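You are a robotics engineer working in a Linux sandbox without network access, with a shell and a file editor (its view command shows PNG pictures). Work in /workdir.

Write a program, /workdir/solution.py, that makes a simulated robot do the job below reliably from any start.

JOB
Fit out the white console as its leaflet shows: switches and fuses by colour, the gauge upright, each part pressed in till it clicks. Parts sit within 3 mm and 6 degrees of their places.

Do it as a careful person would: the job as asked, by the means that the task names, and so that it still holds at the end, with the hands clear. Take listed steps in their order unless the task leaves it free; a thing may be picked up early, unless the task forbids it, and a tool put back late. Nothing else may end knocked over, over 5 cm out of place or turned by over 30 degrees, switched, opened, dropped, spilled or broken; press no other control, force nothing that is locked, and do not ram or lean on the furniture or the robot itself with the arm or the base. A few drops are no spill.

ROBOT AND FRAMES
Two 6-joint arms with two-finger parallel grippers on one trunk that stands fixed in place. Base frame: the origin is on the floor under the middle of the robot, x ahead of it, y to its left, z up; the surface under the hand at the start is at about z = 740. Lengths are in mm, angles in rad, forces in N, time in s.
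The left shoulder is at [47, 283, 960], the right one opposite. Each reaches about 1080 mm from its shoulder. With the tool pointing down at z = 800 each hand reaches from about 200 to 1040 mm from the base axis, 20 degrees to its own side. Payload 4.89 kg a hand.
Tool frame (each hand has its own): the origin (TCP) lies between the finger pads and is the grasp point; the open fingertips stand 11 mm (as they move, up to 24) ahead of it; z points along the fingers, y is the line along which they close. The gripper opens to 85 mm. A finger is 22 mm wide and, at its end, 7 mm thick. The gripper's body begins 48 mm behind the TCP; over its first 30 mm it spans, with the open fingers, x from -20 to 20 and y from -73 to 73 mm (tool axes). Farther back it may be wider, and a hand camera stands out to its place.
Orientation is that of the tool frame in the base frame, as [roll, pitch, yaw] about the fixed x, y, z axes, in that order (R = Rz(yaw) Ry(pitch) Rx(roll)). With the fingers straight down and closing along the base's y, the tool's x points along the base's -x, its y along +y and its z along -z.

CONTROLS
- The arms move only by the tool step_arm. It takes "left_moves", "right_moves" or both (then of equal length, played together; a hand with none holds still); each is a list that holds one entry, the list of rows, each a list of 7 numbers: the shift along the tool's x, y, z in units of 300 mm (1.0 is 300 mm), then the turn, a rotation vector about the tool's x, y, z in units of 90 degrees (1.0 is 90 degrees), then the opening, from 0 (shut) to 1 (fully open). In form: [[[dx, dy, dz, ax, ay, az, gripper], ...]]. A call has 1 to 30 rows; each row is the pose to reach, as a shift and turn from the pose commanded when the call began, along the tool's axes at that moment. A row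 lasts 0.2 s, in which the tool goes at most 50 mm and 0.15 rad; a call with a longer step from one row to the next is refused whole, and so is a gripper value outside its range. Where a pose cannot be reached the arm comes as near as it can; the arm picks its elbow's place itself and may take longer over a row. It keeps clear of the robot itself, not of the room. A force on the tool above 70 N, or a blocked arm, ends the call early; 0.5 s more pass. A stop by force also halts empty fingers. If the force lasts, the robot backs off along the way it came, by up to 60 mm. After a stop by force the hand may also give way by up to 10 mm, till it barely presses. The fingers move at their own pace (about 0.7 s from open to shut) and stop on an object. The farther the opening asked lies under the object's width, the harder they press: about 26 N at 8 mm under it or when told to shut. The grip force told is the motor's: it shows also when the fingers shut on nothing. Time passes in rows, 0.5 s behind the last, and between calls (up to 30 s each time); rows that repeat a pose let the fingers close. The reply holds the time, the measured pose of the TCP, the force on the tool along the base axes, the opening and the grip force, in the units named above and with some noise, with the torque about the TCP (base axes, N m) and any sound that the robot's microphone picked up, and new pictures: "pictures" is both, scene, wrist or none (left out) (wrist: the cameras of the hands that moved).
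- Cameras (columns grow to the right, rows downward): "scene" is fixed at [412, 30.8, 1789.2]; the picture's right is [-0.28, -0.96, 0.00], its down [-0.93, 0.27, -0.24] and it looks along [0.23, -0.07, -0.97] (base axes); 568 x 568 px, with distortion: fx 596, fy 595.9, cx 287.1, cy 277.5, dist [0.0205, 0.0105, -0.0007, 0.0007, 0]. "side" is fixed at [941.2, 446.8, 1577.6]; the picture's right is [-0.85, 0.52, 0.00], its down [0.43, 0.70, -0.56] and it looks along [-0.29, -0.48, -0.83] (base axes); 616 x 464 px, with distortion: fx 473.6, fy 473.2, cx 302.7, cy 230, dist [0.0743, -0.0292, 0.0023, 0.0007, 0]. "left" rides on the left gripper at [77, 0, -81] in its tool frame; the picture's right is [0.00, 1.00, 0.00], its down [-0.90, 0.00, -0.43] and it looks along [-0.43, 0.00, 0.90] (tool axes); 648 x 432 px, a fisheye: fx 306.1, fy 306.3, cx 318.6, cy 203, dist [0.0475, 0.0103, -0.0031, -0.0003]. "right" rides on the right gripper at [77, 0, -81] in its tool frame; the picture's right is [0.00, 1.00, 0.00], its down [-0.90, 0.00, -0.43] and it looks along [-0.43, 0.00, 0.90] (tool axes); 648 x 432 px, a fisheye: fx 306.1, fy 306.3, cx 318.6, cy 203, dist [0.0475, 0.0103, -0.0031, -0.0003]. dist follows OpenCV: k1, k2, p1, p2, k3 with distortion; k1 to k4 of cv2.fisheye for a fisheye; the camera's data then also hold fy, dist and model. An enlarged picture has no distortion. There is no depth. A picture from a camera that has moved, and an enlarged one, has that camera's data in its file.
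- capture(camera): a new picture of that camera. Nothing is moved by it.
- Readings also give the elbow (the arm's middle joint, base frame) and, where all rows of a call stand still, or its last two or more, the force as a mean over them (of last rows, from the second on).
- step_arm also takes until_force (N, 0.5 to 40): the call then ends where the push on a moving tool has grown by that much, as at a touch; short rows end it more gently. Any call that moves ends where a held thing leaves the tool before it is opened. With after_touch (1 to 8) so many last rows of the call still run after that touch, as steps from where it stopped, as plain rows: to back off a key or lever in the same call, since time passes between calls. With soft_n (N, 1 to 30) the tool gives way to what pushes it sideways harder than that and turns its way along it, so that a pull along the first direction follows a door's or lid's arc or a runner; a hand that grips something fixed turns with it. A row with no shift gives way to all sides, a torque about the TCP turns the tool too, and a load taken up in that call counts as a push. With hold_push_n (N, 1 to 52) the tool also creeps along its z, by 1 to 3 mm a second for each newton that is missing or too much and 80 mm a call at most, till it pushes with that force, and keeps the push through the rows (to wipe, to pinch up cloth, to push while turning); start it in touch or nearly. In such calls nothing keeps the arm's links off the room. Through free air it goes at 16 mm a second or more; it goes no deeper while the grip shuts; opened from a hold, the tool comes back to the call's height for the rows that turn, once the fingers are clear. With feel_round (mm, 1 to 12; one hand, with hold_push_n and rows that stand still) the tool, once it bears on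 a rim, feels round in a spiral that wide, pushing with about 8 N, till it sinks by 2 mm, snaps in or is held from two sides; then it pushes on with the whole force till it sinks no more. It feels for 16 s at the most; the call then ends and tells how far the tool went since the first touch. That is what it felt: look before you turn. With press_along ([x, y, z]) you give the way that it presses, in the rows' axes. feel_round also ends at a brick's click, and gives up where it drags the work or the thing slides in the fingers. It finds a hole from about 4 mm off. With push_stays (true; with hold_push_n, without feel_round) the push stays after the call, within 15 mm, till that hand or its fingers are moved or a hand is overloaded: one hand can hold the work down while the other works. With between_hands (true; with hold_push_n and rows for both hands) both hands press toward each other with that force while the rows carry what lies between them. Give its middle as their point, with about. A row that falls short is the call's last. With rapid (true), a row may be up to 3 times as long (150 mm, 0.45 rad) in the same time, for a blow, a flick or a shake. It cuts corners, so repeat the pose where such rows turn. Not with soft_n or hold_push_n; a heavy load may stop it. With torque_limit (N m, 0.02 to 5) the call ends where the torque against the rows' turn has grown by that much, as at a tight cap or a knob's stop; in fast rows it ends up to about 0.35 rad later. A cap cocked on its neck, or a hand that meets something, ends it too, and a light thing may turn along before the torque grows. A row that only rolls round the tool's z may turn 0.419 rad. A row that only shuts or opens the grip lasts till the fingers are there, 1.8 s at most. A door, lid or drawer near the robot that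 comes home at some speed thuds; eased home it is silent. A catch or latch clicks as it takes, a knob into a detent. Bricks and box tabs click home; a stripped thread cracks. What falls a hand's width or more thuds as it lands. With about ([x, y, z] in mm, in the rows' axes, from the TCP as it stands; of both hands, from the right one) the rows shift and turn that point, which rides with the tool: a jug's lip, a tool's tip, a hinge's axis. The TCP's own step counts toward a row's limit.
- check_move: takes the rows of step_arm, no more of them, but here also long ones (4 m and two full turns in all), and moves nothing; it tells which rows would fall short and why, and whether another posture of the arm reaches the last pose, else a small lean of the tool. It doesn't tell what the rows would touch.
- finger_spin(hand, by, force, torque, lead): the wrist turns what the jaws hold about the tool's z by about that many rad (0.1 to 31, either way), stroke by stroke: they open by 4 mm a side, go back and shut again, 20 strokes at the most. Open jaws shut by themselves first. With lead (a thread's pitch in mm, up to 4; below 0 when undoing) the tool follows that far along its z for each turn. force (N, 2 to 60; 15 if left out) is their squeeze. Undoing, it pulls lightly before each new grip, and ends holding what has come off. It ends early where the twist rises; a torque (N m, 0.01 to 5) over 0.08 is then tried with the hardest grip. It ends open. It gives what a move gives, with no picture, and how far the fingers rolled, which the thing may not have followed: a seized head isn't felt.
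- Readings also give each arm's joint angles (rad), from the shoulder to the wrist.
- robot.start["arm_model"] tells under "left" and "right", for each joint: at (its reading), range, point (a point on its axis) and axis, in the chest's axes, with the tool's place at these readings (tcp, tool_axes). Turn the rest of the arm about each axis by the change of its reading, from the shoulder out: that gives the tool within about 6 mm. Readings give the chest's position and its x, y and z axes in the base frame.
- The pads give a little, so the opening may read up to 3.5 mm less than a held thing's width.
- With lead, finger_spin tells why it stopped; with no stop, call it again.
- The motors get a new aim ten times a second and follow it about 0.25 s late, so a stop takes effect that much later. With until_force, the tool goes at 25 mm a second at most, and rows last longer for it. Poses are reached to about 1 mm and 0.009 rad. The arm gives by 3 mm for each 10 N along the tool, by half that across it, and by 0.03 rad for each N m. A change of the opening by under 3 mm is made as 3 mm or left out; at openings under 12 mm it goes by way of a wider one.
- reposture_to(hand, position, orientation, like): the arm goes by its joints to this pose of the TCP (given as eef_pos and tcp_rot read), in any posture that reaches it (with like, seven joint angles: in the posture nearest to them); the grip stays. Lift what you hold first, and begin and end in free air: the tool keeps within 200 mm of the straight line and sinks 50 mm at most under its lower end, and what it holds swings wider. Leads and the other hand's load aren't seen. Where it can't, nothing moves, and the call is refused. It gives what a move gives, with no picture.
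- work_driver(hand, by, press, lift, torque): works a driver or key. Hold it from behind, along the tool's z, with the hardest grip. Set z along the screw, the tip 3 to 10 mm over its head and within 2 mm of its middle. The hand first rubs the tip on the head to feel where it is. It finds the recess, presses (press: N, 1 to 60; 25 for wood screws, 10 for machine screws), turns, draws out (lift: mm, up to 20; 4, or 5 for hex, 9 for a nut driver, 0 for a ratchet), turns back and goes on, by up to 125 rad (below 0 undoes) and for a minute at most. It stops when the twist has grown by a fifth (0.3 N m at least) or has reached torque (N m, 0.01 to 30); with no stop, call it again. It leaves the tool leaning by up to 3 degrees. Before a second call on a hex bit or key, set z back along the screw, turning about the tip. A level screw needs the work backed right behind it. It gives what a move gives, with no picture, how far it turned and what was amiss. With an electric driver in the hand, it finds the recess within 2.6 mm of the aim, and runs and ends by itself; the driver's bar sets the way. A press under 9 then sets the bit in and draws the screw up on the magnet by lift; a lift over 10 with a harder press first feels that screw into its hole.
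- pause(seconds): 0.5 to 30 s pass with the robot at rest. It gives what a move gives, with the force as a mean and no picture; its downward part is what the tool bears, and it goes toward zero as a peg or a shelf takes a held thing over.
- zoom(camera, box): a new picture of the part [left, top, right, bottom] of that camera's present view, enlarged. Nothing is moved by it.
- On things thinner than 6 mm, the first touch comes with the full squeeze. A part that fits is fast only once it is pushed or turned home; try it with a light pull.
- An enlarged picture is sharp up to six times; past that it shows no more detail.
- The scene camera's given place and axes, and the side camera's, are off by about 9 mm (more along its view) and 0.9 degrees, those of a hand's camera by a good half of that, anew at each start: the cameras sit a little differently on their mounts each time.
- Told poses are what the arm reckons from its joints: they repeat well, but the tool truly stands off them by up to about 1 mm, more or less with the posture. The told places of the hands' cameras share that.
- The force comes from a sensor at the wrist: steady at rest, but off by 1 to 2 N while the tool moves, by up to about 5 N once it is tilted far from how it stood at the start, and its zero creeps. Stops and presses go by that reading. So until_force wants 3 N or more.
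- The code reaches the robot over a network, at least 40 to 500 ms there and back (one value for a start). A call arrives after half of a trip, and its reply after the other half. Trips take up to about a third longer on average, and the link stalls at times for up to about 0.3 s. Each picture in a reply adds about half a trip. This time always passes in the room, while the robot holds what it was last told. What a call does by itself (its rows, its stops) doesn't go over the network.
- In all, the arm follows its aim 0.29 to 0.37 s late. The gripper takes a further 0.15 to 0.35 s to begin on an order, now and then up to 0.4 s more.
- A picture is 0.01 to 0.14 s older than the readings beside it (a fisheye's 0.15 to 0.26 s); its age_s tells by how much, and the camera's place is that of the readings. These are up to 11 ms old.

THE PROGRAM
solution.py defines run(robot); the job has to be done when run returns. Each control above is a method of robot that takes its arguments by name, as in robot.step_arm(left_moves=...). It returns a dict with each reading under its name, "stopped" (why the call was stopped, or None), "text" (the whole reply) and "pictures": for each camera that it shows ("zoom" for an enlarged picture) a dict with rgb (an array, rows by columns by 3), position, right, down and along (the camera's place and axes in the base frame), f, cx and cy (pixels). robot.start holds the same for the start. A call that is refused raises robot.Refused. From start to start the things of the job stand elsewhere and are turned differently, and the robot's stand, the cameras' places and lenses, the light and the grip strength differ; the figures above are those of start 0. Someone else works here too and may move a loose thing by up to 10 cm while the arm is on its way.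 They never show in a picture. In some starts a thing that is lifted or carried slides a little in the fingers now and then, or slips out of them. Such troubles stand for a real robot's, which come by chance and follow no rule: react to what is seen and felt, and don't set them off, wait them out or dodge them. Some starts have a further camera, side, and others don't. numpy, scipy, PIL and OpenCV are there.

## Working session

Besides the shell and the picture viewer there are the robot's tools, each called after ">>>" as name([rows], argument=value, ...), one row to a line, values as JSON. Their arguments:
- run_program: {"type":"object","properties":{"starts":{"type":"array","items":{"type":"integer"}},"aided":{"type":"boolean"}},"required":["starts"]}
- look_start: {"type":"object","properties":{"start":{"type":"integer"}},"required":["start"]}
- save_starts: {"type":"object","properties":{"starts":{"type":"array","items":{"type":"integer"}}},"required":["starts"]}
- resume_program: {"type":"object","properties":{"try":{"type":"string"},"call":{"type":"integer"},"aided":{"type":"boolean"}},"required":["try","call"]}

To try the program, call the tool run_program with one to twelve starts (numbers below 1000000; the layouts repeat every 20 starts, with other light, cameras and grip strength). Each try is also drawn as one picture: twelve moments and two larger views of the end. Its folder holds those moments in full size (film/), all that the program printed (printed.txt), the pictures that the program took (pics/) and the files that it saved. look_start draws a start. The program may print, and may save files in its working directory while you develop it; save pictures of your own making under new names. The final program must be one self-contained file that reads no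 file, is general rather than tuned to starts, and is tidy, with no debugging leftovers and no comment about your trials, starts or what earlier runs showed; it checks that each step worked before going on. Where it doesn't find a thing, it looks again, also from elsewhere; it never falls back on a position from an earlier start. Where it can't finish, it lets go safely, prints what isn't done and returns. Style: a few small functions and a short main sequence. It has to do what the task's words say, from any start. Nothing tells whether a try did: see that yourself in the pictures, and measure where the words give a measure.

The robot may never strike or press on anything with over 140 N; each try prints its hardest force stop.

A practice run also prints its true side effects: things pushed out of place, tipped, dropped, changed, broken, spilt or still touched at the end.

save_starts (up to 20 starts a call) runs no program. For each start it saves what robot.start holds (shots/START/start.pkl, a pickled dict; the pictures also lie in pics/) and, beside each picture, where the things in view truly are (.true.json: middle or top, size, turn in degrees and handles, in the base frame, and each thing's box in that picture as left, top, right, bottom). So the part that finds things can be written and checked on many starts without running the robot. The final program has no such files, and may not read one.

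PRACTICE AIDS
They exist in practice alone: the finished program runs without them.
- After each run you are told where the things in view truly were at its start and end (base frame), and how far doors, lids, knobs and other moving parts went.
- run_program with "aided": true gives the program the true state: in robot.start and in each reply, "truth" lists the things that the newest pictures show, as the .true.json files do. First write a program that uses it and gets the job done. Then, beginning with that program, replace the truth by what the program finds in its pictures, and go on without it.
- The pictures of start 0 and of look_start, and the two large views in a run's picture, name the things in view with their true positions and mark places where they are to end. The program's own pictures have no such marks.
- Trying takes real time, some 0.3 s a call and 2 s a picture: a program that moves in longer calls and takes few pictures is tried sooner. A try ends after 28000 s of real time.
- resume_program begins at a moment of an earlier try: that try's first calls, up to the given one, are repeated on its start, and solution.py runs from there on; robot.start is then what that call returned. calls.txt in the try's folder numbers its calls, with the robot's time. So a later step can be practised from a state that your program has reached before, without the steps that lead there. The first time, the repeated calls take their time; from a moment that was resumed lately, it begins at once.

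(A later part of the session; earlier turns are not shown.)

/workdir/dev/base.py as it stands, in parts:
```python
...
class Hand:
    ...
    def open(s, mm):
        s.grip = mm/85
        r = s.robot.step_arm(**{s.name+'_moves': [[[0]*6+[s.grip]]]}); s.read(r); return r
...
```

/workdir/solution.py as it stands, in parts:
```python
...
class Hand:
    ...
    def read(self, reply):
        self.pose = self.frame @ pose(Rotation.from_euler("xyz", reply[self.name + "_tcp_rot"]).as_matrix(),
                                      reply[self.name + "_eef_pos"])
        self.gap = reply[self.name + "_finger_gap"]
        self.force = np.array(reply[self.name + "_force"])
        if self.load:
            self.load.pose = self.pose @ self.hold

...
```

View /workdir/tmp/lf.png

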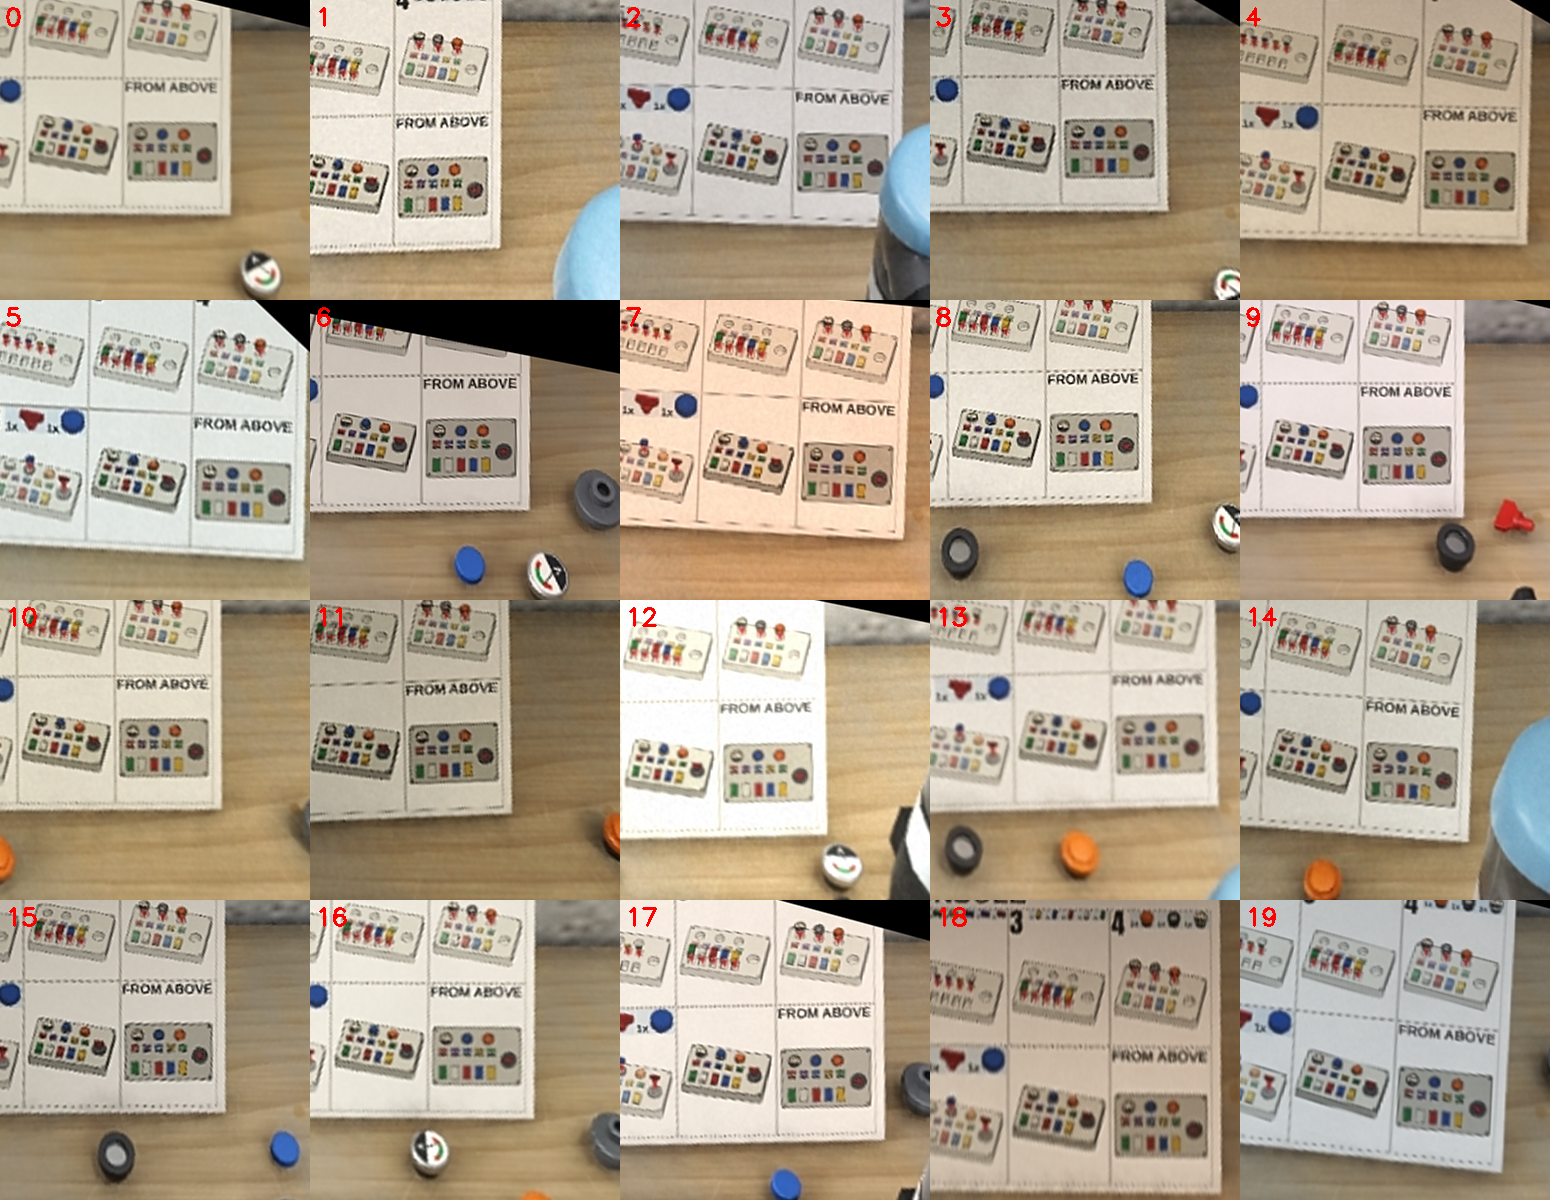

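```bash
cd /workdir && md5sum solution.py
```

```text
949c1458b13a9c66b590c64956a178fb  solution.py
```

>>> run_program(starts=[100,101,103,106,112,113,115,116,118,119])

```text
start 100: the program ran to its end; ended at 1123 s after 474 calls; force stops 0; side effects: none; picture: runs/029_start100/film.png
truly, at the start (base frame, mm): green rocker switch middle [745.0, 123.0, 757.0], turned -64.0 degrees; white rocker switch middle [553.0, 119.0, 752.0], turned -56.0 degrees; red rocker switch middle [704.0, 188.0, 757.0], turned -77.0 degrees; blue rocker switch middle [630.0, 218.0, 757.0], turned -99.0 degrees; yellow rocker switch middle [700.0, 278.0, 752.0], turned 160.0 degrees; red fuse middle [900.0, 235.0, 742.0], turned 70.0 degrees; purple fuse middle [887.0, 88.0, 742.0], turned 180.0 degrees; blue fuse middle [789.0, 216.0, 748.0], turned 76.0 degrees; yellow fuse middle [761.0, 292.0, 742.0], turned -159.0 degrees; green fuse middle [854.0, 198.0, 742.0], turned -97.0 degrees; volt gauge middle [870.0, -290.0, 755.0], turned 113.0 degrees; black power outlet middle [575.0, -270.0, 756.0], turned 51.0 degrees; blue dust cap middle [588.0, -170.0, 750.0], turned -175.0 degrees; orange horn button middle [558.0, -19.0, 757.0], turned 128.0 degrees; grey battery switch middle [794.0, -454.0, 763.0], turned 57.0 degrees; red battery key middle [594.0, -433.0, 748.0], turned -50.0 degrees
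truly, at the end (base frame, mm): green rocker switch middle [684.0, 33.0, 777.0], turned -90.0 degrees; white rocker switch middle [684.0, -4.0, 777.0], turned -90.0 degrees; red rocker switch middle [684.0, -41.0, 777.0], turned -90.0 degrees; blue rocker switch middle [684.0, -78.0, 777.0], turned 90.0 degrees; yellow rocker switch middle [684.0, -115.0, 777.0], turned -90.0 degrees; red fuse middle [739.0, 33.0, 779.0], turned 90.0 degrees; purple fuse middle [739.0, -3.0, 779.0], turned 90.0 degrees; blue fuse middle [739.0, -40.0, 779.0], turned 90.0 degrees; yellow fuse middle [739.0, -78.0, 779.0], turned 90.0 degrees; green fuse middle [739.0, -115.0, 779.0], turned 90.0 degrees; volt gauge middle [787.0, 24.0, 776.0], turned -90.0 degrees; black power outlet middle [787.0, -41.0, 776.0], turned 66.0 degrees; blue dust cap middle [787.0, -41.0, 794.0], turned -176.0 degrees; orange horn button middle [787.0, -106.0, 778.0], turned 119.0 degrees; grey battery switch middle [723.0, -168.0, 782.0], turned 87.0 degrees; red battery key middle [723.0, -168.0, 810.0], turned 90.0 degrees
All parts are fitted.

start 101: the program ran to its end; ended at 1316 s after 547 calls; force stops 0; side effects: none; picture: runs/029_start101/film.png
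truly, at the start (base frame, mm): green rocker switch middle [595.0, 156.0, 752.0], turned 172.0 degrees; white rocker switch middle [402.0, 8.0, 752.0], turned -77.0 degrees; red rocker switch middle [544.0, 284.0, 752.0], turned -147.0 degrees; blue rocker switch middle [426.0, 80.0, 752.0], turned -11.0 degrees; yellow rocker switch middle [389.0, 214.0, 752.0], turned 146.0 degrees; red fuse middle [613.0, 272.0, 742.0], turned -100.0 degrees; purple fuse middle [756.0, 176.0, 742.0], turned -147.0 degrees; blue fuse middle [764.0, 250.0, 742.0], turned -180.0 degrees; yellow fuse middle [796.0, 332.0, 742.0], turned 94.0 degrees; green fuse middle [676.0, 221.0, 745.0], turned 135.0 degrees; volt gauge middle [768.0, -274.0, 755.0], turned -13.0 degrees; black power outlet middle [388.0, -287.0, 756.0], turned -96.0 degrees; blue dust cap middle [449.0, -278.0, 750.0], turned -52.0 degrees; orange horn button middle [394.0, -72.0, 757.0], turned 1.0 degrees; grey battery switch middle [784.0, -357.0, 763.0], turned -57.0 degrees; red battery key middle [528.0, -212.0, 748.0], turned 147.0 degrees
truly, at the end (base frame, mm): green rocker switch middle [583.0, 84.0, 777.0], turned 90.0 degrees; white rocker switch middle [583.0, 47.0, 777.0], turned 90.0 degrees; red rocker switch middle [583.0, 10.0, 777.0], turned -89.0 degrees; blue rocker switch middle [584.0, -27.0, 777.0], turned -89.0 degrees; yellow rocker switch middle [584.0, -64.0, 777.0], turned -90.0 degrees; red fuse middle [638.0, 84.0, 779.0], turned 90.0 degrees; purple fuse middle [638.0, 47.0, 779.0], turned 90.0 degrees; blue fuse middle [639.0, 10.0, 779.0], turned 90.0 degrees; yellow fuse middle [639.0, -27.0, 779.0], turned 90.0 degrees; green fuse middle [639.0, -64.0, 779.0], turned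 90.0 degrees; volt gauge middle [686.0, 75.0, 776.0], turned -90.0 degrees; black power outlet middle [686.0, 10.0, 776.0], turned -78.0 degrees; blue dust cap middle [686.0, 10.0, 794.0], turned -19.0 degrees; orange horn button middle [687.0, -55.0, 778.0], turned -14.0 degrees; grey battery switch middle [623.0, -117.0, 782.0], turned -32.0 degrees; red battery key middle [623.0, -117.0, 810.0], turned 90.0 degrees
All parts are fitted.

start 103: the program ran to its end; ended at 1128 s after 495 calls; force stops 0; side effects: none; picture: runs/029_start103/film.png
truly, at the start (base frame, mm): green rocker switch middle [634.0, 318.0, 752.0], turned 154.0 degrees; white rocker switch middle [428.0, 205.0, 752.0], turned 89.0 degrees; red rocker switch middle [631.0, 415.0, 752.0], turned -134.0 degrees; blue rocker switch middle [464.0, 400.0, 752.0], turned 94.0 degrees; yellow rocker switch middle [551.0, 367.0, 752.0], turned 178.0 degrees; red fuse middle [793.0, 405.0, 742.0], turned -100.0 degrees; purple fuse middle [797.0, 210.0, 742.0], turned -132.0 degrees; blue fuse middle [703.0, 449.0, 762.0], turned -93.0 degrees; yellow fuse middle [682.0, 502.0, 747.0], turned -133.0 degrees; green fuse middle [769.0, 302.0, 742.0], turned 8.0 degrees; volt gauge middle [755.0, -121.0, 755.0], turned -73.0 degrees; black power outlet middle [674.0, -157.0, 756.0], turned -146.0 degrees; blue dust cap middle [442.0, 29.0, 750.0], turned 21.0 degrees; orange horn button middle [431.0, -105.0, 757.0], turned -8.0 degrees; grey battery switch middle [805.0, -213.0, 763.0], turned -77.0 degrees; red battery key middle [485.0, -170.0, 748.0], turned -77.0 degrees
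truly, at the end (base frame, mm): green rocker switch middle [584.0, 234.0, 777.0], turned -90.0 degrees; white rocker switch middle [584.0, 197.0, 777.0], turned -90.0 degrees; red rocker switch middle [584.0, 160.0, 777.0], turned -90.0 degrees; blue rocker switch middle [584.0, 123.0, 777.0], turned -90.0 degrees; yellow rocker switch middle [584.0, 86.0, 777.0], turned -90.0 degrees; red fuse middle [639.0, 234.0, 779.0], turned 90.0 degrees; purple fuse middle [639.0, 197.0, 779.0], turned 90.0 degrees; blue fuse middle [639.0, 160.0, 779.0], turned 90.0 degrees; yellow fuse middle [639.0, 123.0, 779.0], turned 90.0 degrees; green fuse middle [639.0, 86.0, 779.0], turned 90.0 degrees; volt gauge middle [687.0, 225.0, 776.0], turned -90.0 degrees; black power outlet middle [687.0, 160.0, 776.0], turned -127.0 degrees; blue dust cap middle [687.0, 160.0, 794.0], turned 34.0 degrees; orange horn button middle [687.0, 95.0, 778.0], turned 4.0 degrees; grey battery switch middle [622.0, 33.0, 782.0], turned -47.0 degrees; red battery key middle [622.0, 33.0, 810.0], turned 90.0 degrees
All parts are fitted.

start 106: the program ran to its end; ended at 1183 s after 526 calls; force stops 0; side effects: none; picture: runs/029_start106/film.png
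truly, at the start (base frame, mm): green rocker switch middle [650.0, 163.0, 752.0], turned 33.0 degrees; white rocker switch middle [442.0, 132.0, 752.0], turned 153.0 degrees; red rocker switch middle [604.0, 261.0, 752.0], turned 149.0 degrees; blue rocker switch middle [576.0, 194.0, 757.0], turned -112.0 degrees; yellow rocker switch middle [503.0, 315.0, 752.0], turned -39.0 degrees; red fuse middle [748.0, 363.0, 742.0], turned 30.0 degrees; purple fuse middle [792.0, 115.0, 742.0], turned 68.0 degrees; blue fuse middle [728.0, 273.0, 742.0], turned 70.0 degrees; yellow fuse middle [841.0, 341.0, 742.0], turned 80.0 degrees; green fuse middle [774.0, 195.0, 742.0], turned -74.0 degrees; volt gauge middle [763.0, -214.0, 755.0], turned 15.0 degrees; black power outlet middle [429.0, -195.0, 756.0], turned 133.0 degrees; blue dust cap middle [776.0, -146.0, 750.0], turned 118.0 degrees; orange horn button middle [527.0, -280.0, 757.0], turned -88.0 degrees; grey battery switch middle [826.0, -285.0, 763.0], turned -27.0 degrees; red battery key middle [438.0, -53.0, 748.0], turned 39.0 degrees
truly, at the end (base frame, mm): green rocker switch middle [585.0, 84.0, 777.0], turned -90.0 degrees; white rocker switch middle [584.0, 47.0, 777.0], turned -90.0 degrees; red rocker switch middle [584.0, 10.0, 777.0], turned -90.0 degrees; blue rocker switch middle [584.0, -27.0, 777.0], turned 90.0 degrees; yellow rocker switch middle [584.0, -64.0, 777.0], turned -90.0 degrees; red fuse middle [640.0, 84.0, 779.0], turned 90.0 degrees; purple fuse middle [639.0, 47.0, 779.0], turned 90.0 degrees; blue fuse middle [639.0, 10.0, 779.0], turned 90.0 degrees; yellow fuse middle [639.0, -27.0, 779.0], turned 90.0 degrees; green fuse middle [639.0, -64.0, 779.0], turned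 90.0 degrees; volt gauge middle [687.0, 75.0, 776.0], turned -91.0 degrees; black power outlet middle [687.0, 10.0, 776.0], turned 138.0 degrees; blue dust cap middle [687.0, 10.0, 794.0], turned 132.0 degrees; orange horn button middle [687.0, -55.0, 778.0], turned -72.0 degrees; grey battery switch middle [623.0, -117.0, 782.0], turned -11.0 degrees; red battery key middle [623.0, -117.0, 810.0], turned 90.0 degrees
blue fuse: it has slipped out of the fingers
All parts are fitted.

start 112: the program ran to its end; ended at 1152 s after 533 calls; force stops 0; side effects: none; picture: runs/029_start112/film.png
truly, at the start (base frame, mm): green rocker switch middle [688.0, 214.0, 757.0], turned -90.0 degrees; white rocker switch middle [496.0, 93.0, 752.0], turned 23.0 degrees; red rocker switch middle [639.0, 287.0, 752.0], turned 115.0 degrees; blue rocker switch middle [602.0, 202.0, 752.0], turned -92.0 degrees; yellow rocker switch middle [511.0, 250.0, 752.0], turned 58.0 degrees; red fuse middle [699.0, 316.0, 742.0], turned 150.0 degrees; purple fuse middle [823.0, 22.0, 742.0], turned 7.0 degrees; blue fuse middle [794.0, 248.0, 749.0], turned 108.0 degrees; yellow fuse middle [898.0, 257.0, 742.0], turned 74.0 degrees; green fuse middle [802.0, 204.0, 742.0], turned 17.0 degrees; volt gauge middle [819.0, -209.0, 755.0], turned 84.0 degrees; black power outlet middle [752.0, -400.0, 756.0], turned -67.0 degrees; blue dust cap middle [462.0, -82.0, 750.0], turned -129.0 degrees; orange horn button middle [497.0, -197.0, 757.0], turned 104.0 degrees; grey battery switch middle [811.0, -299.0, 763.0], turned -109.0 degrees; red battery key middle [526.0, -80.0, 748.0], turned -30.0 degrees
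truly, at the end (base frame, mm): green rocker switch middle [634.0, 83.0, 777.0], turned -90.0 degrees; white rocker switch middle [634.0, 46.0, 777.0], turned -90.0 degrees; red rocker switch middle [634.0, 9.0, 777.0], turned -90.0 degrees; blue rocker switch middle [634.0, -28.0, 777.0], turned -90.0 degrees; yellow rocker switch middle [633.0, -65.0, 777.0], turned -90.0 degrees; red fuse middle [689.0, 83.0, 779.0], turned 90.0 degrees; purple fuse middle [689.0, 46.0, 779.0], turned 90.0 degrees; blue fuse middle [689.0, 9.0, 779.0], turned -90.0 degrees; yellow fuse middle [689.0, -28.0, 779.0], turned 90.0 degrees; green fuse middle [688.0, -65.0, 779.0], turned -90.0 degrees; volt gauge middle [737.0, 74.0, 776.0], turned -90.0 degrees; black power outlet middle [737.0, 9.0, 776.0], turned -36.0 degrees; blue dust cap middle [737.0, 9.0, 794.0], turned -132.0 degrees; orange horn button middle [737.0, -56.0, 778.0], turned 103.0 degrees; grey battery switch middle [672.0, -118.0, 782.0], turned -92.0 degrees; red battery key middle [672.0, -118.0, 810.0], turned 90.0 degrees
yellow fuse: it has slipped out of the fingers
yellow fuse: it is not where it was seen
All parts are fitted.

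start 113: the program ran to its end; ended at 959 s after 459 calls; force stops 0; side effects: none; picture: runs/029_start113/film.png
truly, at the start (base frame, mm): green rocker switch middle [686.0, 201.0, 757.0], turned -74.0 degrees; white rocker switch middle [464.0, 93.0, 757.0], turned -99.0 degrees; red rocker switch middle [607.0, 200.0, 752.0], turned 7.0 degrees; blue rocker switch middle [434.0, 183.0, 752.0], turned -144.0 degrees; yellow rocker switch middle [516.0, 176.0, 752.0], turned -2.0 degrees; red fuse middle [797.0, 281.0, 742.0], turned -100.0 degrees; purple fuse middle [833.0, 131.0, 742.0], turned -46.0 degrees; blue fuse middle [648.0, 266.0, 742.0], turned 155.0 degrees; yellow fuse middle [844.0, 272.0, 742.0], turned 128.0 degrees; green fuse middle [859.0, 196.0, 742.0], turned -57.0 degrees; volt gauge middle [728.0, -250.0, 755.0], turned -76.0 degrees; black power outlet middle [841.0, -27.0, 756.0], turned 119.0 degrees; blue dust cap middle [524.0, 104.0, 750.0], turned 108.0 degrees; orange horn button middle [836.0, -141.0, 757.0], turned 49.0 degrees; grey battery switch middle [716.0, -410.0, 763.0], turned -127.0 degrees; red battery key middle [526.0, -84.0, 748.0], turned 107.0 degrees
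truly, at the end (base frame, mm): green rocker switch middle [633.0, 83.0, 777.0], turned -90.0 degrees; white rocker switch middle [634.0, 46.0, 777.0], turned -90.0 degrees; red rocker switch middle [634.0, 9.0, 777.0], turned -90.0 degrees; blue rocker switch middle [634.0, -28.0, 777.0], turned -90.0 degrees; yellow rocker switch middle [634.0, -65.0, 777.0], turned 91.0 degrees; red fuse middle [688.0, 84.0, 779.0], turned 90.0 degrees; purple fuse middle [689.0, 47.0, 779.0], turned 91.0 degrees; blue fuse middle [689.0, 10.0, 779.0], turned 90.0 degrees; yellow fuse middle [689.0, -27.0, 779.0], turned 90.0 degrees; green fuse middle [689.0, -64.0, 779.0], turned 90.0 degrees; volt gauge middle [736.0, 75.0, 776.0], turned -90.0 degrees; black power outlet middle [737.0, 10.0, 776.0], turned 138.0 degrees; blue dust cap middle [737.0, 10.0, 794.0], turned 107.0 degrees; orange horn button middle [737.0, -55.0, 778.0], turned 63.0 degrees; grey battery switch middle [674.0, -117.0, 782.0], turned -95.0 degrees; red battery key middle [674.0, -117.0, 810.0], turned 90.0 degrees
All parts are fitted.

start 115: the program ran to its end; ended at 1589 s after 633 calls; force stops 0; side effects: none; picture: runs/029_start115/film.png
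truly, at the start (base frame, mm): green rocker switch middle [744.0, 333.0, 752.0], turned 30.0 degrees; white rocker switch middle [555.0, 278.0, 752.0], turned 30.0 degrees; red rocker switch middle [610.0, 403.0, 752.0], turned -149.0 degrees; blue rocker switch middle [706.0, 431.0, 752.0], turned 65.0 degrees; yellow rocker switch middle [566.0, 492.0, 752.0], turned -12.0 degrees; red fuse middle [943.0, 382.0, 742.0], turned 79.0 degrees; purple fuse middle [827.0, 292.0, 742.0], turned -89.0 degrees; blue fuse middle [989.0, 377.0, 742.0], turned -110.0 degrees; yellow fuse middle [906.0, 459.0, 742.0], turned -48.0 degrees; green fuse middle [872.0, 346.0, 742.0], turned -111.0 degrees; volt gauge middle [684.0, -72.0, 755.0], turned -146.0 degrees; black power outlet middle [886.0, 38.0, 756.0], turned 149.0 degrees; blue dust cap middle [896.0, -132.0, 750.0], turned -6.0 degrees; orange horn button middle [590.0, 174.0, 757.0], turned -31.0 degrees; grey battery switch middle [824.0, -119.0, 763.0], turned -9.0 degrees; red battery key middle [751.0, -80.0, 748.0], turned 21.0 degrees
truly, at the end (base frame, mm): green rocker switch middle [684.0, 233.0, 777.0], turned -90.0 degrees; white rocker switch middle [684.0, 196.0, 777.0], turned -90.0 degrees; red rocker switch middle [684.0, 159.0, 777.0], turned -90.0 degrees; blue rocker switch middle [684.0, 122.0, 777.0], turned -90.0 degrees; yellow rocker switch middle [684.0, 85.0, 777.0], turned -90.0 degrees; red fuse middle [739.0, 233.0, 779.0], turned 90.0 degrees; purple fuse middle [739.0, 196.0, 779.0], turned 90.0 degrees; blue fuse middle [739.0, 159.0, 779.0], turned 90.0 degrees; yellow fuse middle [739.0, 123.0, 779.0], turned 90.0 degrees; green fuse middle [739.0, 85.0, 779.0], turned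 90.0 degrees; volt gauge middle [787.0, 225.0, 776.0], turned -90.0 degrees; black power outlet middle [787.0, 160.0, 776.0], turned 155.0 degrees; blue dust cap middle [787.0, 160.0, 794.0], turned 46.0 degrees; orange horn button middle [787.0, 95.0, 778.0], turned -107.0 degrees; grey battery switch middle [723.0, 32.0, 782.0], turned 3.0 degrees; red battery key middle [723.0, 32.0, 810.0], turned 90.0 degrees
blue fuse: the fingers stopped at 0.0 mm instead of 18.6 mm
orange horn button: it is not where it was seen
orange horn button: it is not where it was seen
All parts are fitted.

start 116: the program ran to its end; ended at 969 s after 456 calls; force stops 0; side effects: none; picture: runs/029_start116/film.png
truly, at the start (base frame, mm): green rocker switch middle [689.0, 264.0, 752.0], turned 30.0 degrees; white rocker switch middle [554.0, 279.0, 757.0], turned -123.0 degrees; red rocker switch middle [668.0, 358.0, 757.0], turned -63.0 degrees; blue rocker switch middle [461.0, 307.0, 757.0], turned -96.0 degrees; yellow rocker switch middle [637.0, 443.0, 752.0], turned 137.0 degrees; red fuse middle [818.0, 453.0, 742.0], turned 60.0 degrees; purple fuse middle [836.0, 235.0, 742.0], turned 155.0 degrees; blue fuse middle [837.0, 304.0, 742.0], turned -58.0 degrees; yellow fuse middle [824.0, 367.0, 742.0], turned -32.0 degrees; green fuse middle [720.0, 353.0, 742.0], turned 46.0 degrees; volt gauge middle [837.0, -11.0, 755.0], turned 173.0 degrees; black power outlet middle [624.0, -136.0, 756.0], turned -74.0 degrees; blue dust cap middle [389.0, -108.0, 750.0], turned -57.0 degrees; orange horn button middle [781.0, -101.0, 757.0], turned -6.0 degrees; grey battery switch middle [850.0, -199.0, 763.0], turned -129.0 degrees; red battery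 key middle [601.0, -219.0, 748.0], turned 98.0 degrees
truly, at the end (base frame, mm): green rocker switch middle [633.0, 183.0, 777.0], turned -90.0 degrees; white rocker switch middle [633.0, 146.0, 777.0], turned 90.0 degrees; red rocker switch middle [633.0, 109.0, 777.0], turned -90.0 degrees; blue rocker switch middle [634.0, 72.0, 777.0], turned 90.0 degrees; yellow rocker switch middle [634.0, 35.0, 777.0], turned -90.0 degrees; red fuse middle [688.0, 184.0, 778.0], turned 90.0 degrees; purple fuse middle [688.0, 147.0, 778.0], turned 91.0 degrees; blue fuse middle [688.0, 110.0, 778.0], turned 90.0 degrees; yellow fuse middle [689.0, 73.0, 778.0], turned 90.0 degrees; green fuse middle [689.0, 36.0, 779.0], turned 91.0 degrees; volt gauge middle [736.0, 175.0, 776.0], turned -90.0 degrees; black power outlet middle [736.0, 110.0, 776.0], turned -62.0 degrees; blue dust cap middle [736.0, 110.0, 794.0], turned -55.0 degrees; orange horn button middle [737.0, 45.0, 778.0], turned 8.0 degrees; grey battery switch middle [673.0, -17.0, 782.0], turned -112.0 degrees; red battery key middle [673.0, -17.0, 810.0], turned 90.0 degrees
All parts are fitted.

start 118: the program ran to its end; ended at 1251 s after 493 calls; force stops 0; side effects: none; picture: runs/029_start118/film.png
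truly, at the start (base frame, mm): green rocker switch middle [734.0, 191.0, 752.0], turned 157.0 degrees; white rocker switch middle [581.0, 141.0, 752.0], turned 71.0 degrees; red rocker switch middle [733.0, 298.0, 752.0], turned -88.0 degrees; blue rocker switch middle [624.0, 214.0, 757.0], turned -72.0 degrees; yellow rocker switch middle [674.0, 303.0, 752.0], turned -95.0 degrees; red fuse middle [810.0, 295.0, 762.0], turned -90.0 degrees; purple fuse middle [847.0, 85.0, 749.0], turned 86.0 degrees; blue fuse middle [769.0, 256.0, 742.0], turned 96.0 degrees; yellow fuse middle [783.0, 312.0, 745.0], turned -89.0 degrees; green fuse middle [911.0, 210.0, 742.0], turned 26.0 degrees; volt gauge middle [809.0, -239.0, 755.0], turned -94.0 degrees; black power outlet middle [873.0, -348.0, 756.0], turned -16.0 degrees; blue dust cap middle [765.0, -389.0, 750.0], turned -95.0 degrees; orange horn button middle [724.0, -224.0, 757.0], turned -151.0 degrees; grey battery switch middle [790.0, -321.0, 763.0], turned 14.0 degrees; red battery key middle [594.0, -219.0, 748.0], turned -166.0 degrees
truly, at the end (base frame, mm): green rocker switch middle [684.0, 84.0, 777.0], turned -90.0 degrees; white rocker switch middle [684.0, 47.0, 777.0], turned -90.0 degrees; red rocker switch middle [684.0, 10.0, 777.0], turned -90.0 degrees; blue rocker switch middle [684.0, -27.0, 777.0], turned -90.0 degrees; yellow rocker switch middle [684.0, -64.0, 777.0], turned -90.0 degrees; red fuse middle [739.0, 84.0, 779.0], turned 90.0 degrees; purple fuse middle [739.0, 47.0, 779.0], turned -90.0 degrees; blue fuse middle [739.0, 10.0, 779.0], turned 90.0 degrees; yellow fuse middle [739.0, -27.0, 779.0], turned 90.0 degrees; green fuse middle [739.0, -64.0, 779.0], turned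 90.0 degrees; volt gauge middle [787.0, 75.0, 776.0], turned -89.0 degrees; black power outlet middle [787.0, 10.0, 776.0], turned 2.0 degrees; blue dust cap middle [787.0, 10.0, 794.0], turned -64.0 degrees; orange horn button middle [787.0, -55.0, 778.0], turned -137.0 degrees; grey battery switch middle [724.0, -117.0, 782.0], turned 28.0 degrees; red battery key middle [724.0, -117.0, 810.0], turned 90.0 degrees
All parts are fitted.

start 119: the program ran to its end; ended at 1332 s after 533 calls; force stops 0; side effects: none; picture: runs/029_start119/film.png
truly, at the start (base frame, mm): green rocker switch middle [628.0, 275.0, 752.0], turned -68.0 degrees; white rocker switch middle [444.0, 209.0, 752.0], turned -63.0 degrees; red rocker switch middle [648.0, 351.0, 752.0], turned 19.0 degrees; blue rocker switch middle [527.0, 317.0, 752.0], turned -68.0 degrees; yellow rocker switch middle [500.0, 417.0, 752.0], turned 56.0 degrees; red fuse middle [587.0, 419.0, 742.0], turned -36.0 degrees; purple fuse middle [745.0, 259.0, 742.0], turned -152.0 degrees; blue fuse middle [710.0, 355.0, 762.0], turned -90.0 degrees; yellow fuse middle [793.0, 349.0, 742.0], turned 95.0 degrees; green fuse middle [761.0, 331.0, 742.0], turned -130.0 degrees; volt gauge middle [678.0, -156.0, 755.0], turned -115.0 degrees; black power outlet middle [543.0, -183.0, 756.0], turned 14.0 degrees; blue dust cap middle [459.0, -70.0, 750.0], turned -34.0 degrees; orange horn button middle [506.0, -276.0, 757.0], turned 88.0 degrees; grey battery switch middle [866.0, -245.0, 763.0], turned -73.0 degrees; red battery key middle [406.0, -181.0, 748.0], turned -43.0 degrees
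truly, at the end (base frame, mm): green rocker switch middle [584.0, 184.0, 777.0], turned -90.0 degrees; white rocker switch middle [584.0, 147.0, 777.0], turned -90.0 degrees; red rocker switch middle [584.0, 110.0, 777.0], turned -90.0 degrees; blue rocker switch middle [584.0, 73.0, 777.0], turned -90.0 degrees; yellow rocker switch middle [584.0, 36.0, 777.0], turned -90.0 degrees; red fuse middle [639.0, 184.0, 779.0], turned 90.0 degrees; purple fuse middle [639.0, 147.0, 779.0], turned 90.0 degrees; blue fuse middle [639.0, 110.0, 779.0], turned 90.0 degrees; yellow fuse middle [639.0, 73.0, 779.0], turned 90.0 degrees; green fuse middle [639.0, 36.0, 779.0], turned 90.0 degrees; volt gauge middle [687.0, 175.0, 776.0], turned -90.0 degrees; black power outlet middle [687.0, 110.0, 776.0], turned 28.0 degrees; blue dust cap middle [687.0, 110.0, 794.0], turned -30.0 degrees; orange horn button middle [687.0, 45.0, 778.0], turned 156.0 degrees; grey battery switch middle [623.0, -17.0, 782.0], turned -48.0 degrees; red battery key middle [623.0, -17.0, 810.0], turned 90.0 degrees
orange horn button: it has slipped out of the fingers
orange horn button: it is not where it was seen
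All parts are fitted.
```

```bash
cd /workdir && md5sum solution.py runs/023_start94/solution.py runs/029_start119/solution.py && grep -n "^import\|^from" solution.py | tr '\n' ';' && echo && grep -n "open(\|pickle\|truth\|\.load(\|imread\|imwrite" solution.py; grep -n "print(" solution.py; grep -n "#" solution.py | cut -c1-150; python - <<'E'
import ast,re
src=open('/workdir/solution.py').read(); t=ast.parse(src)
names=[n.name for n in ast.walk(t) if isinstance(n,(ast.FunctionDef,ast.ClassDef))]+[x.id for n in t.body if isinstance(n,ast.Assign) for tg in n.targets for x in ast.walk(tg) if isinstance(x,ast.Name)]
print('unused:',[n for n in set(names) if len(re.findall(r'\b'+n+r'\b',src))<2 and n!='run'])
E
cat runs/023_*/printed.txt runs/029_*/printed.txt | sed 's/^[^:]*: //; s/[0-9.]* mm/N/g' | sort | uniq -c; grep -l slipped runs/023_*/printed.txt runs/029_*/printed.txt | wc -l
```

```text
949c1458b13a9c66b590c64956a178fb  solution.py
949c1458b13a9c66b590c64956a178fb  runs/023_start94/solution.py
949c1458b13a9c66b590c64956a178fb  runs/029_start119/solution.py
2:import copy;3:import functools;4:import itertools;5:import math;6:import random;7:import re;8:from dataclasses import dataclass;10:import cv2;11:import numpy as np;12:from numpy.linalg import inv, norm;13:from scipy.spatial import ConvexHull;14:from scipy.spatial.transform import Rotation;
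1560:                print(f"{hand.name} hand: {setback}")
1569:        print(f"{name}: {setback}")
1588:    print("Not done: " + ", ".join(missing) if missing else "All parts are fitted.")
17:# ---------------------------------------------------------------- geometry
150:# ---------------------------------------------------------------- the console and its parts
155:    shape: object           # makes the solids, given the part's colour
157:    stem: float             # how much of it goes into the console
158:    head: tuple             # the grip on its head, closing along y: width, z of the fingertips
159:    ends: tuple             # the grip while it lies: axis to close along, width, z of the fingers' edge
160:    rest: float             # its tilt about that axis while it lies
161:    repeat: int = 180       # it looks the same after this turn (0: after any)
223:# The console's frame lies on its top: x to the right, y away from the user.
241:        self.balks = 0              # how many goes in a row have left it where it was
295:# ---------------------------------------------------------------- pictures
297:# The shades of each colour: the middle of the hue, how far it may be off, and the saturation that is enough.
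472:# ---------------------------------------------------------------- finding the parts
474:# How far a pose may be off: along x, y and z, and about them.
706:# ---------------------------------------------------------------- the hands
739:    LONGEST = 806           # from shoulder to wrist, a little short of a straight arm
745:        self.frame = np.eye(4)      # from what this arm reckons to the frame that both share
746:        self.load = self.hold = None    # the part in the fingers, and its pose in the tool frame
884:# ---------------------------------------------------------------- the bench
1071:# ---------------------------------------------------------------- planning grips
1217:# ---------------------------------------------------------------- handling the parts
1469:# ---------------------------------------------------------------- the job
unused: []
     20 All parts are fitted.
      9 it has slipped out of the fingers
      1 it is no longer where it was
      7 it is not where it was seen
      4 the fingers stopped at N instead of N
7
```

View /workdir/runs/029_start115/film.png

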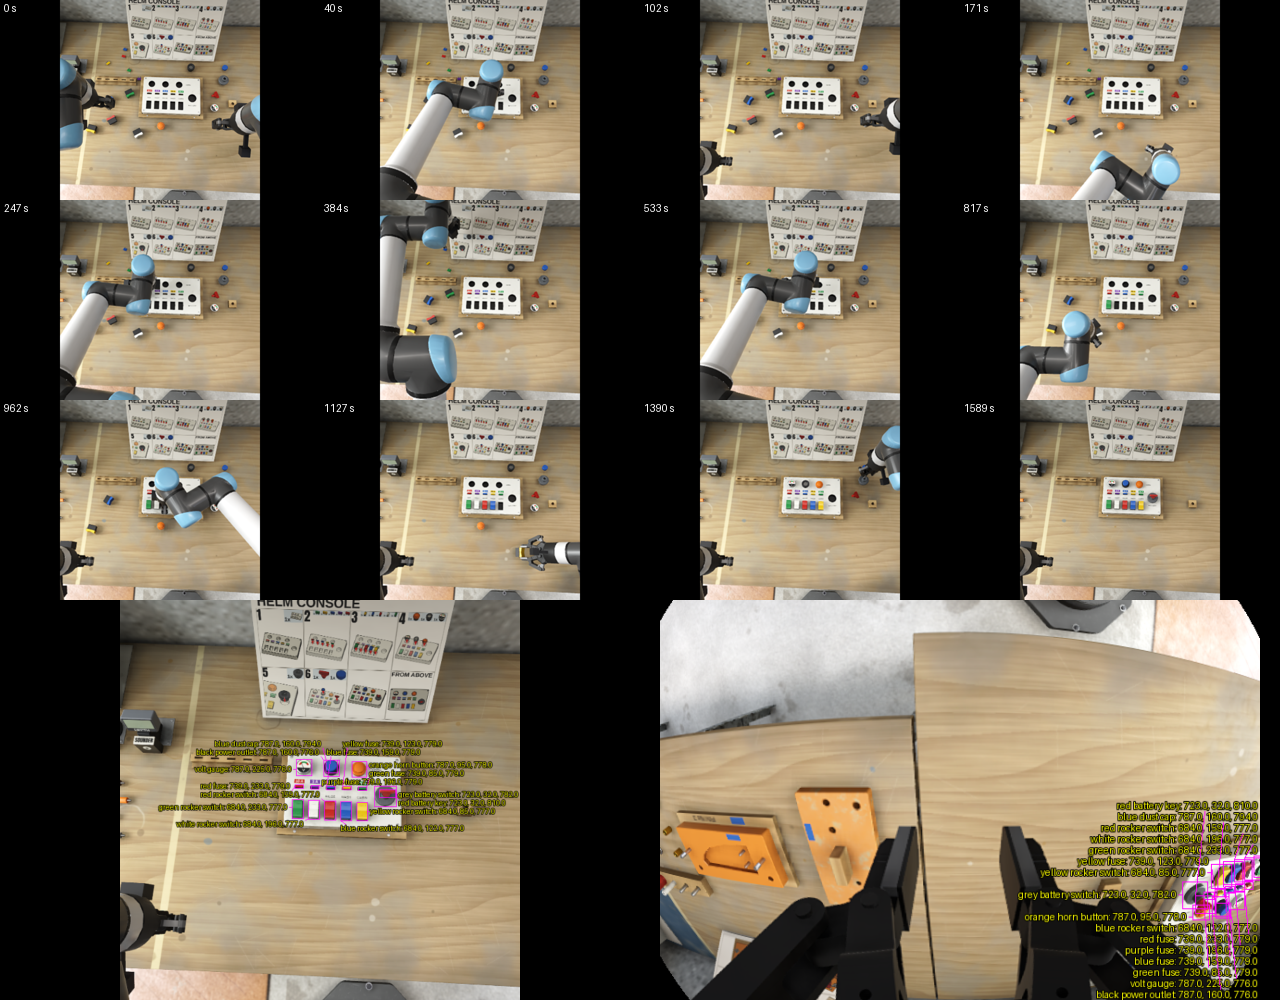

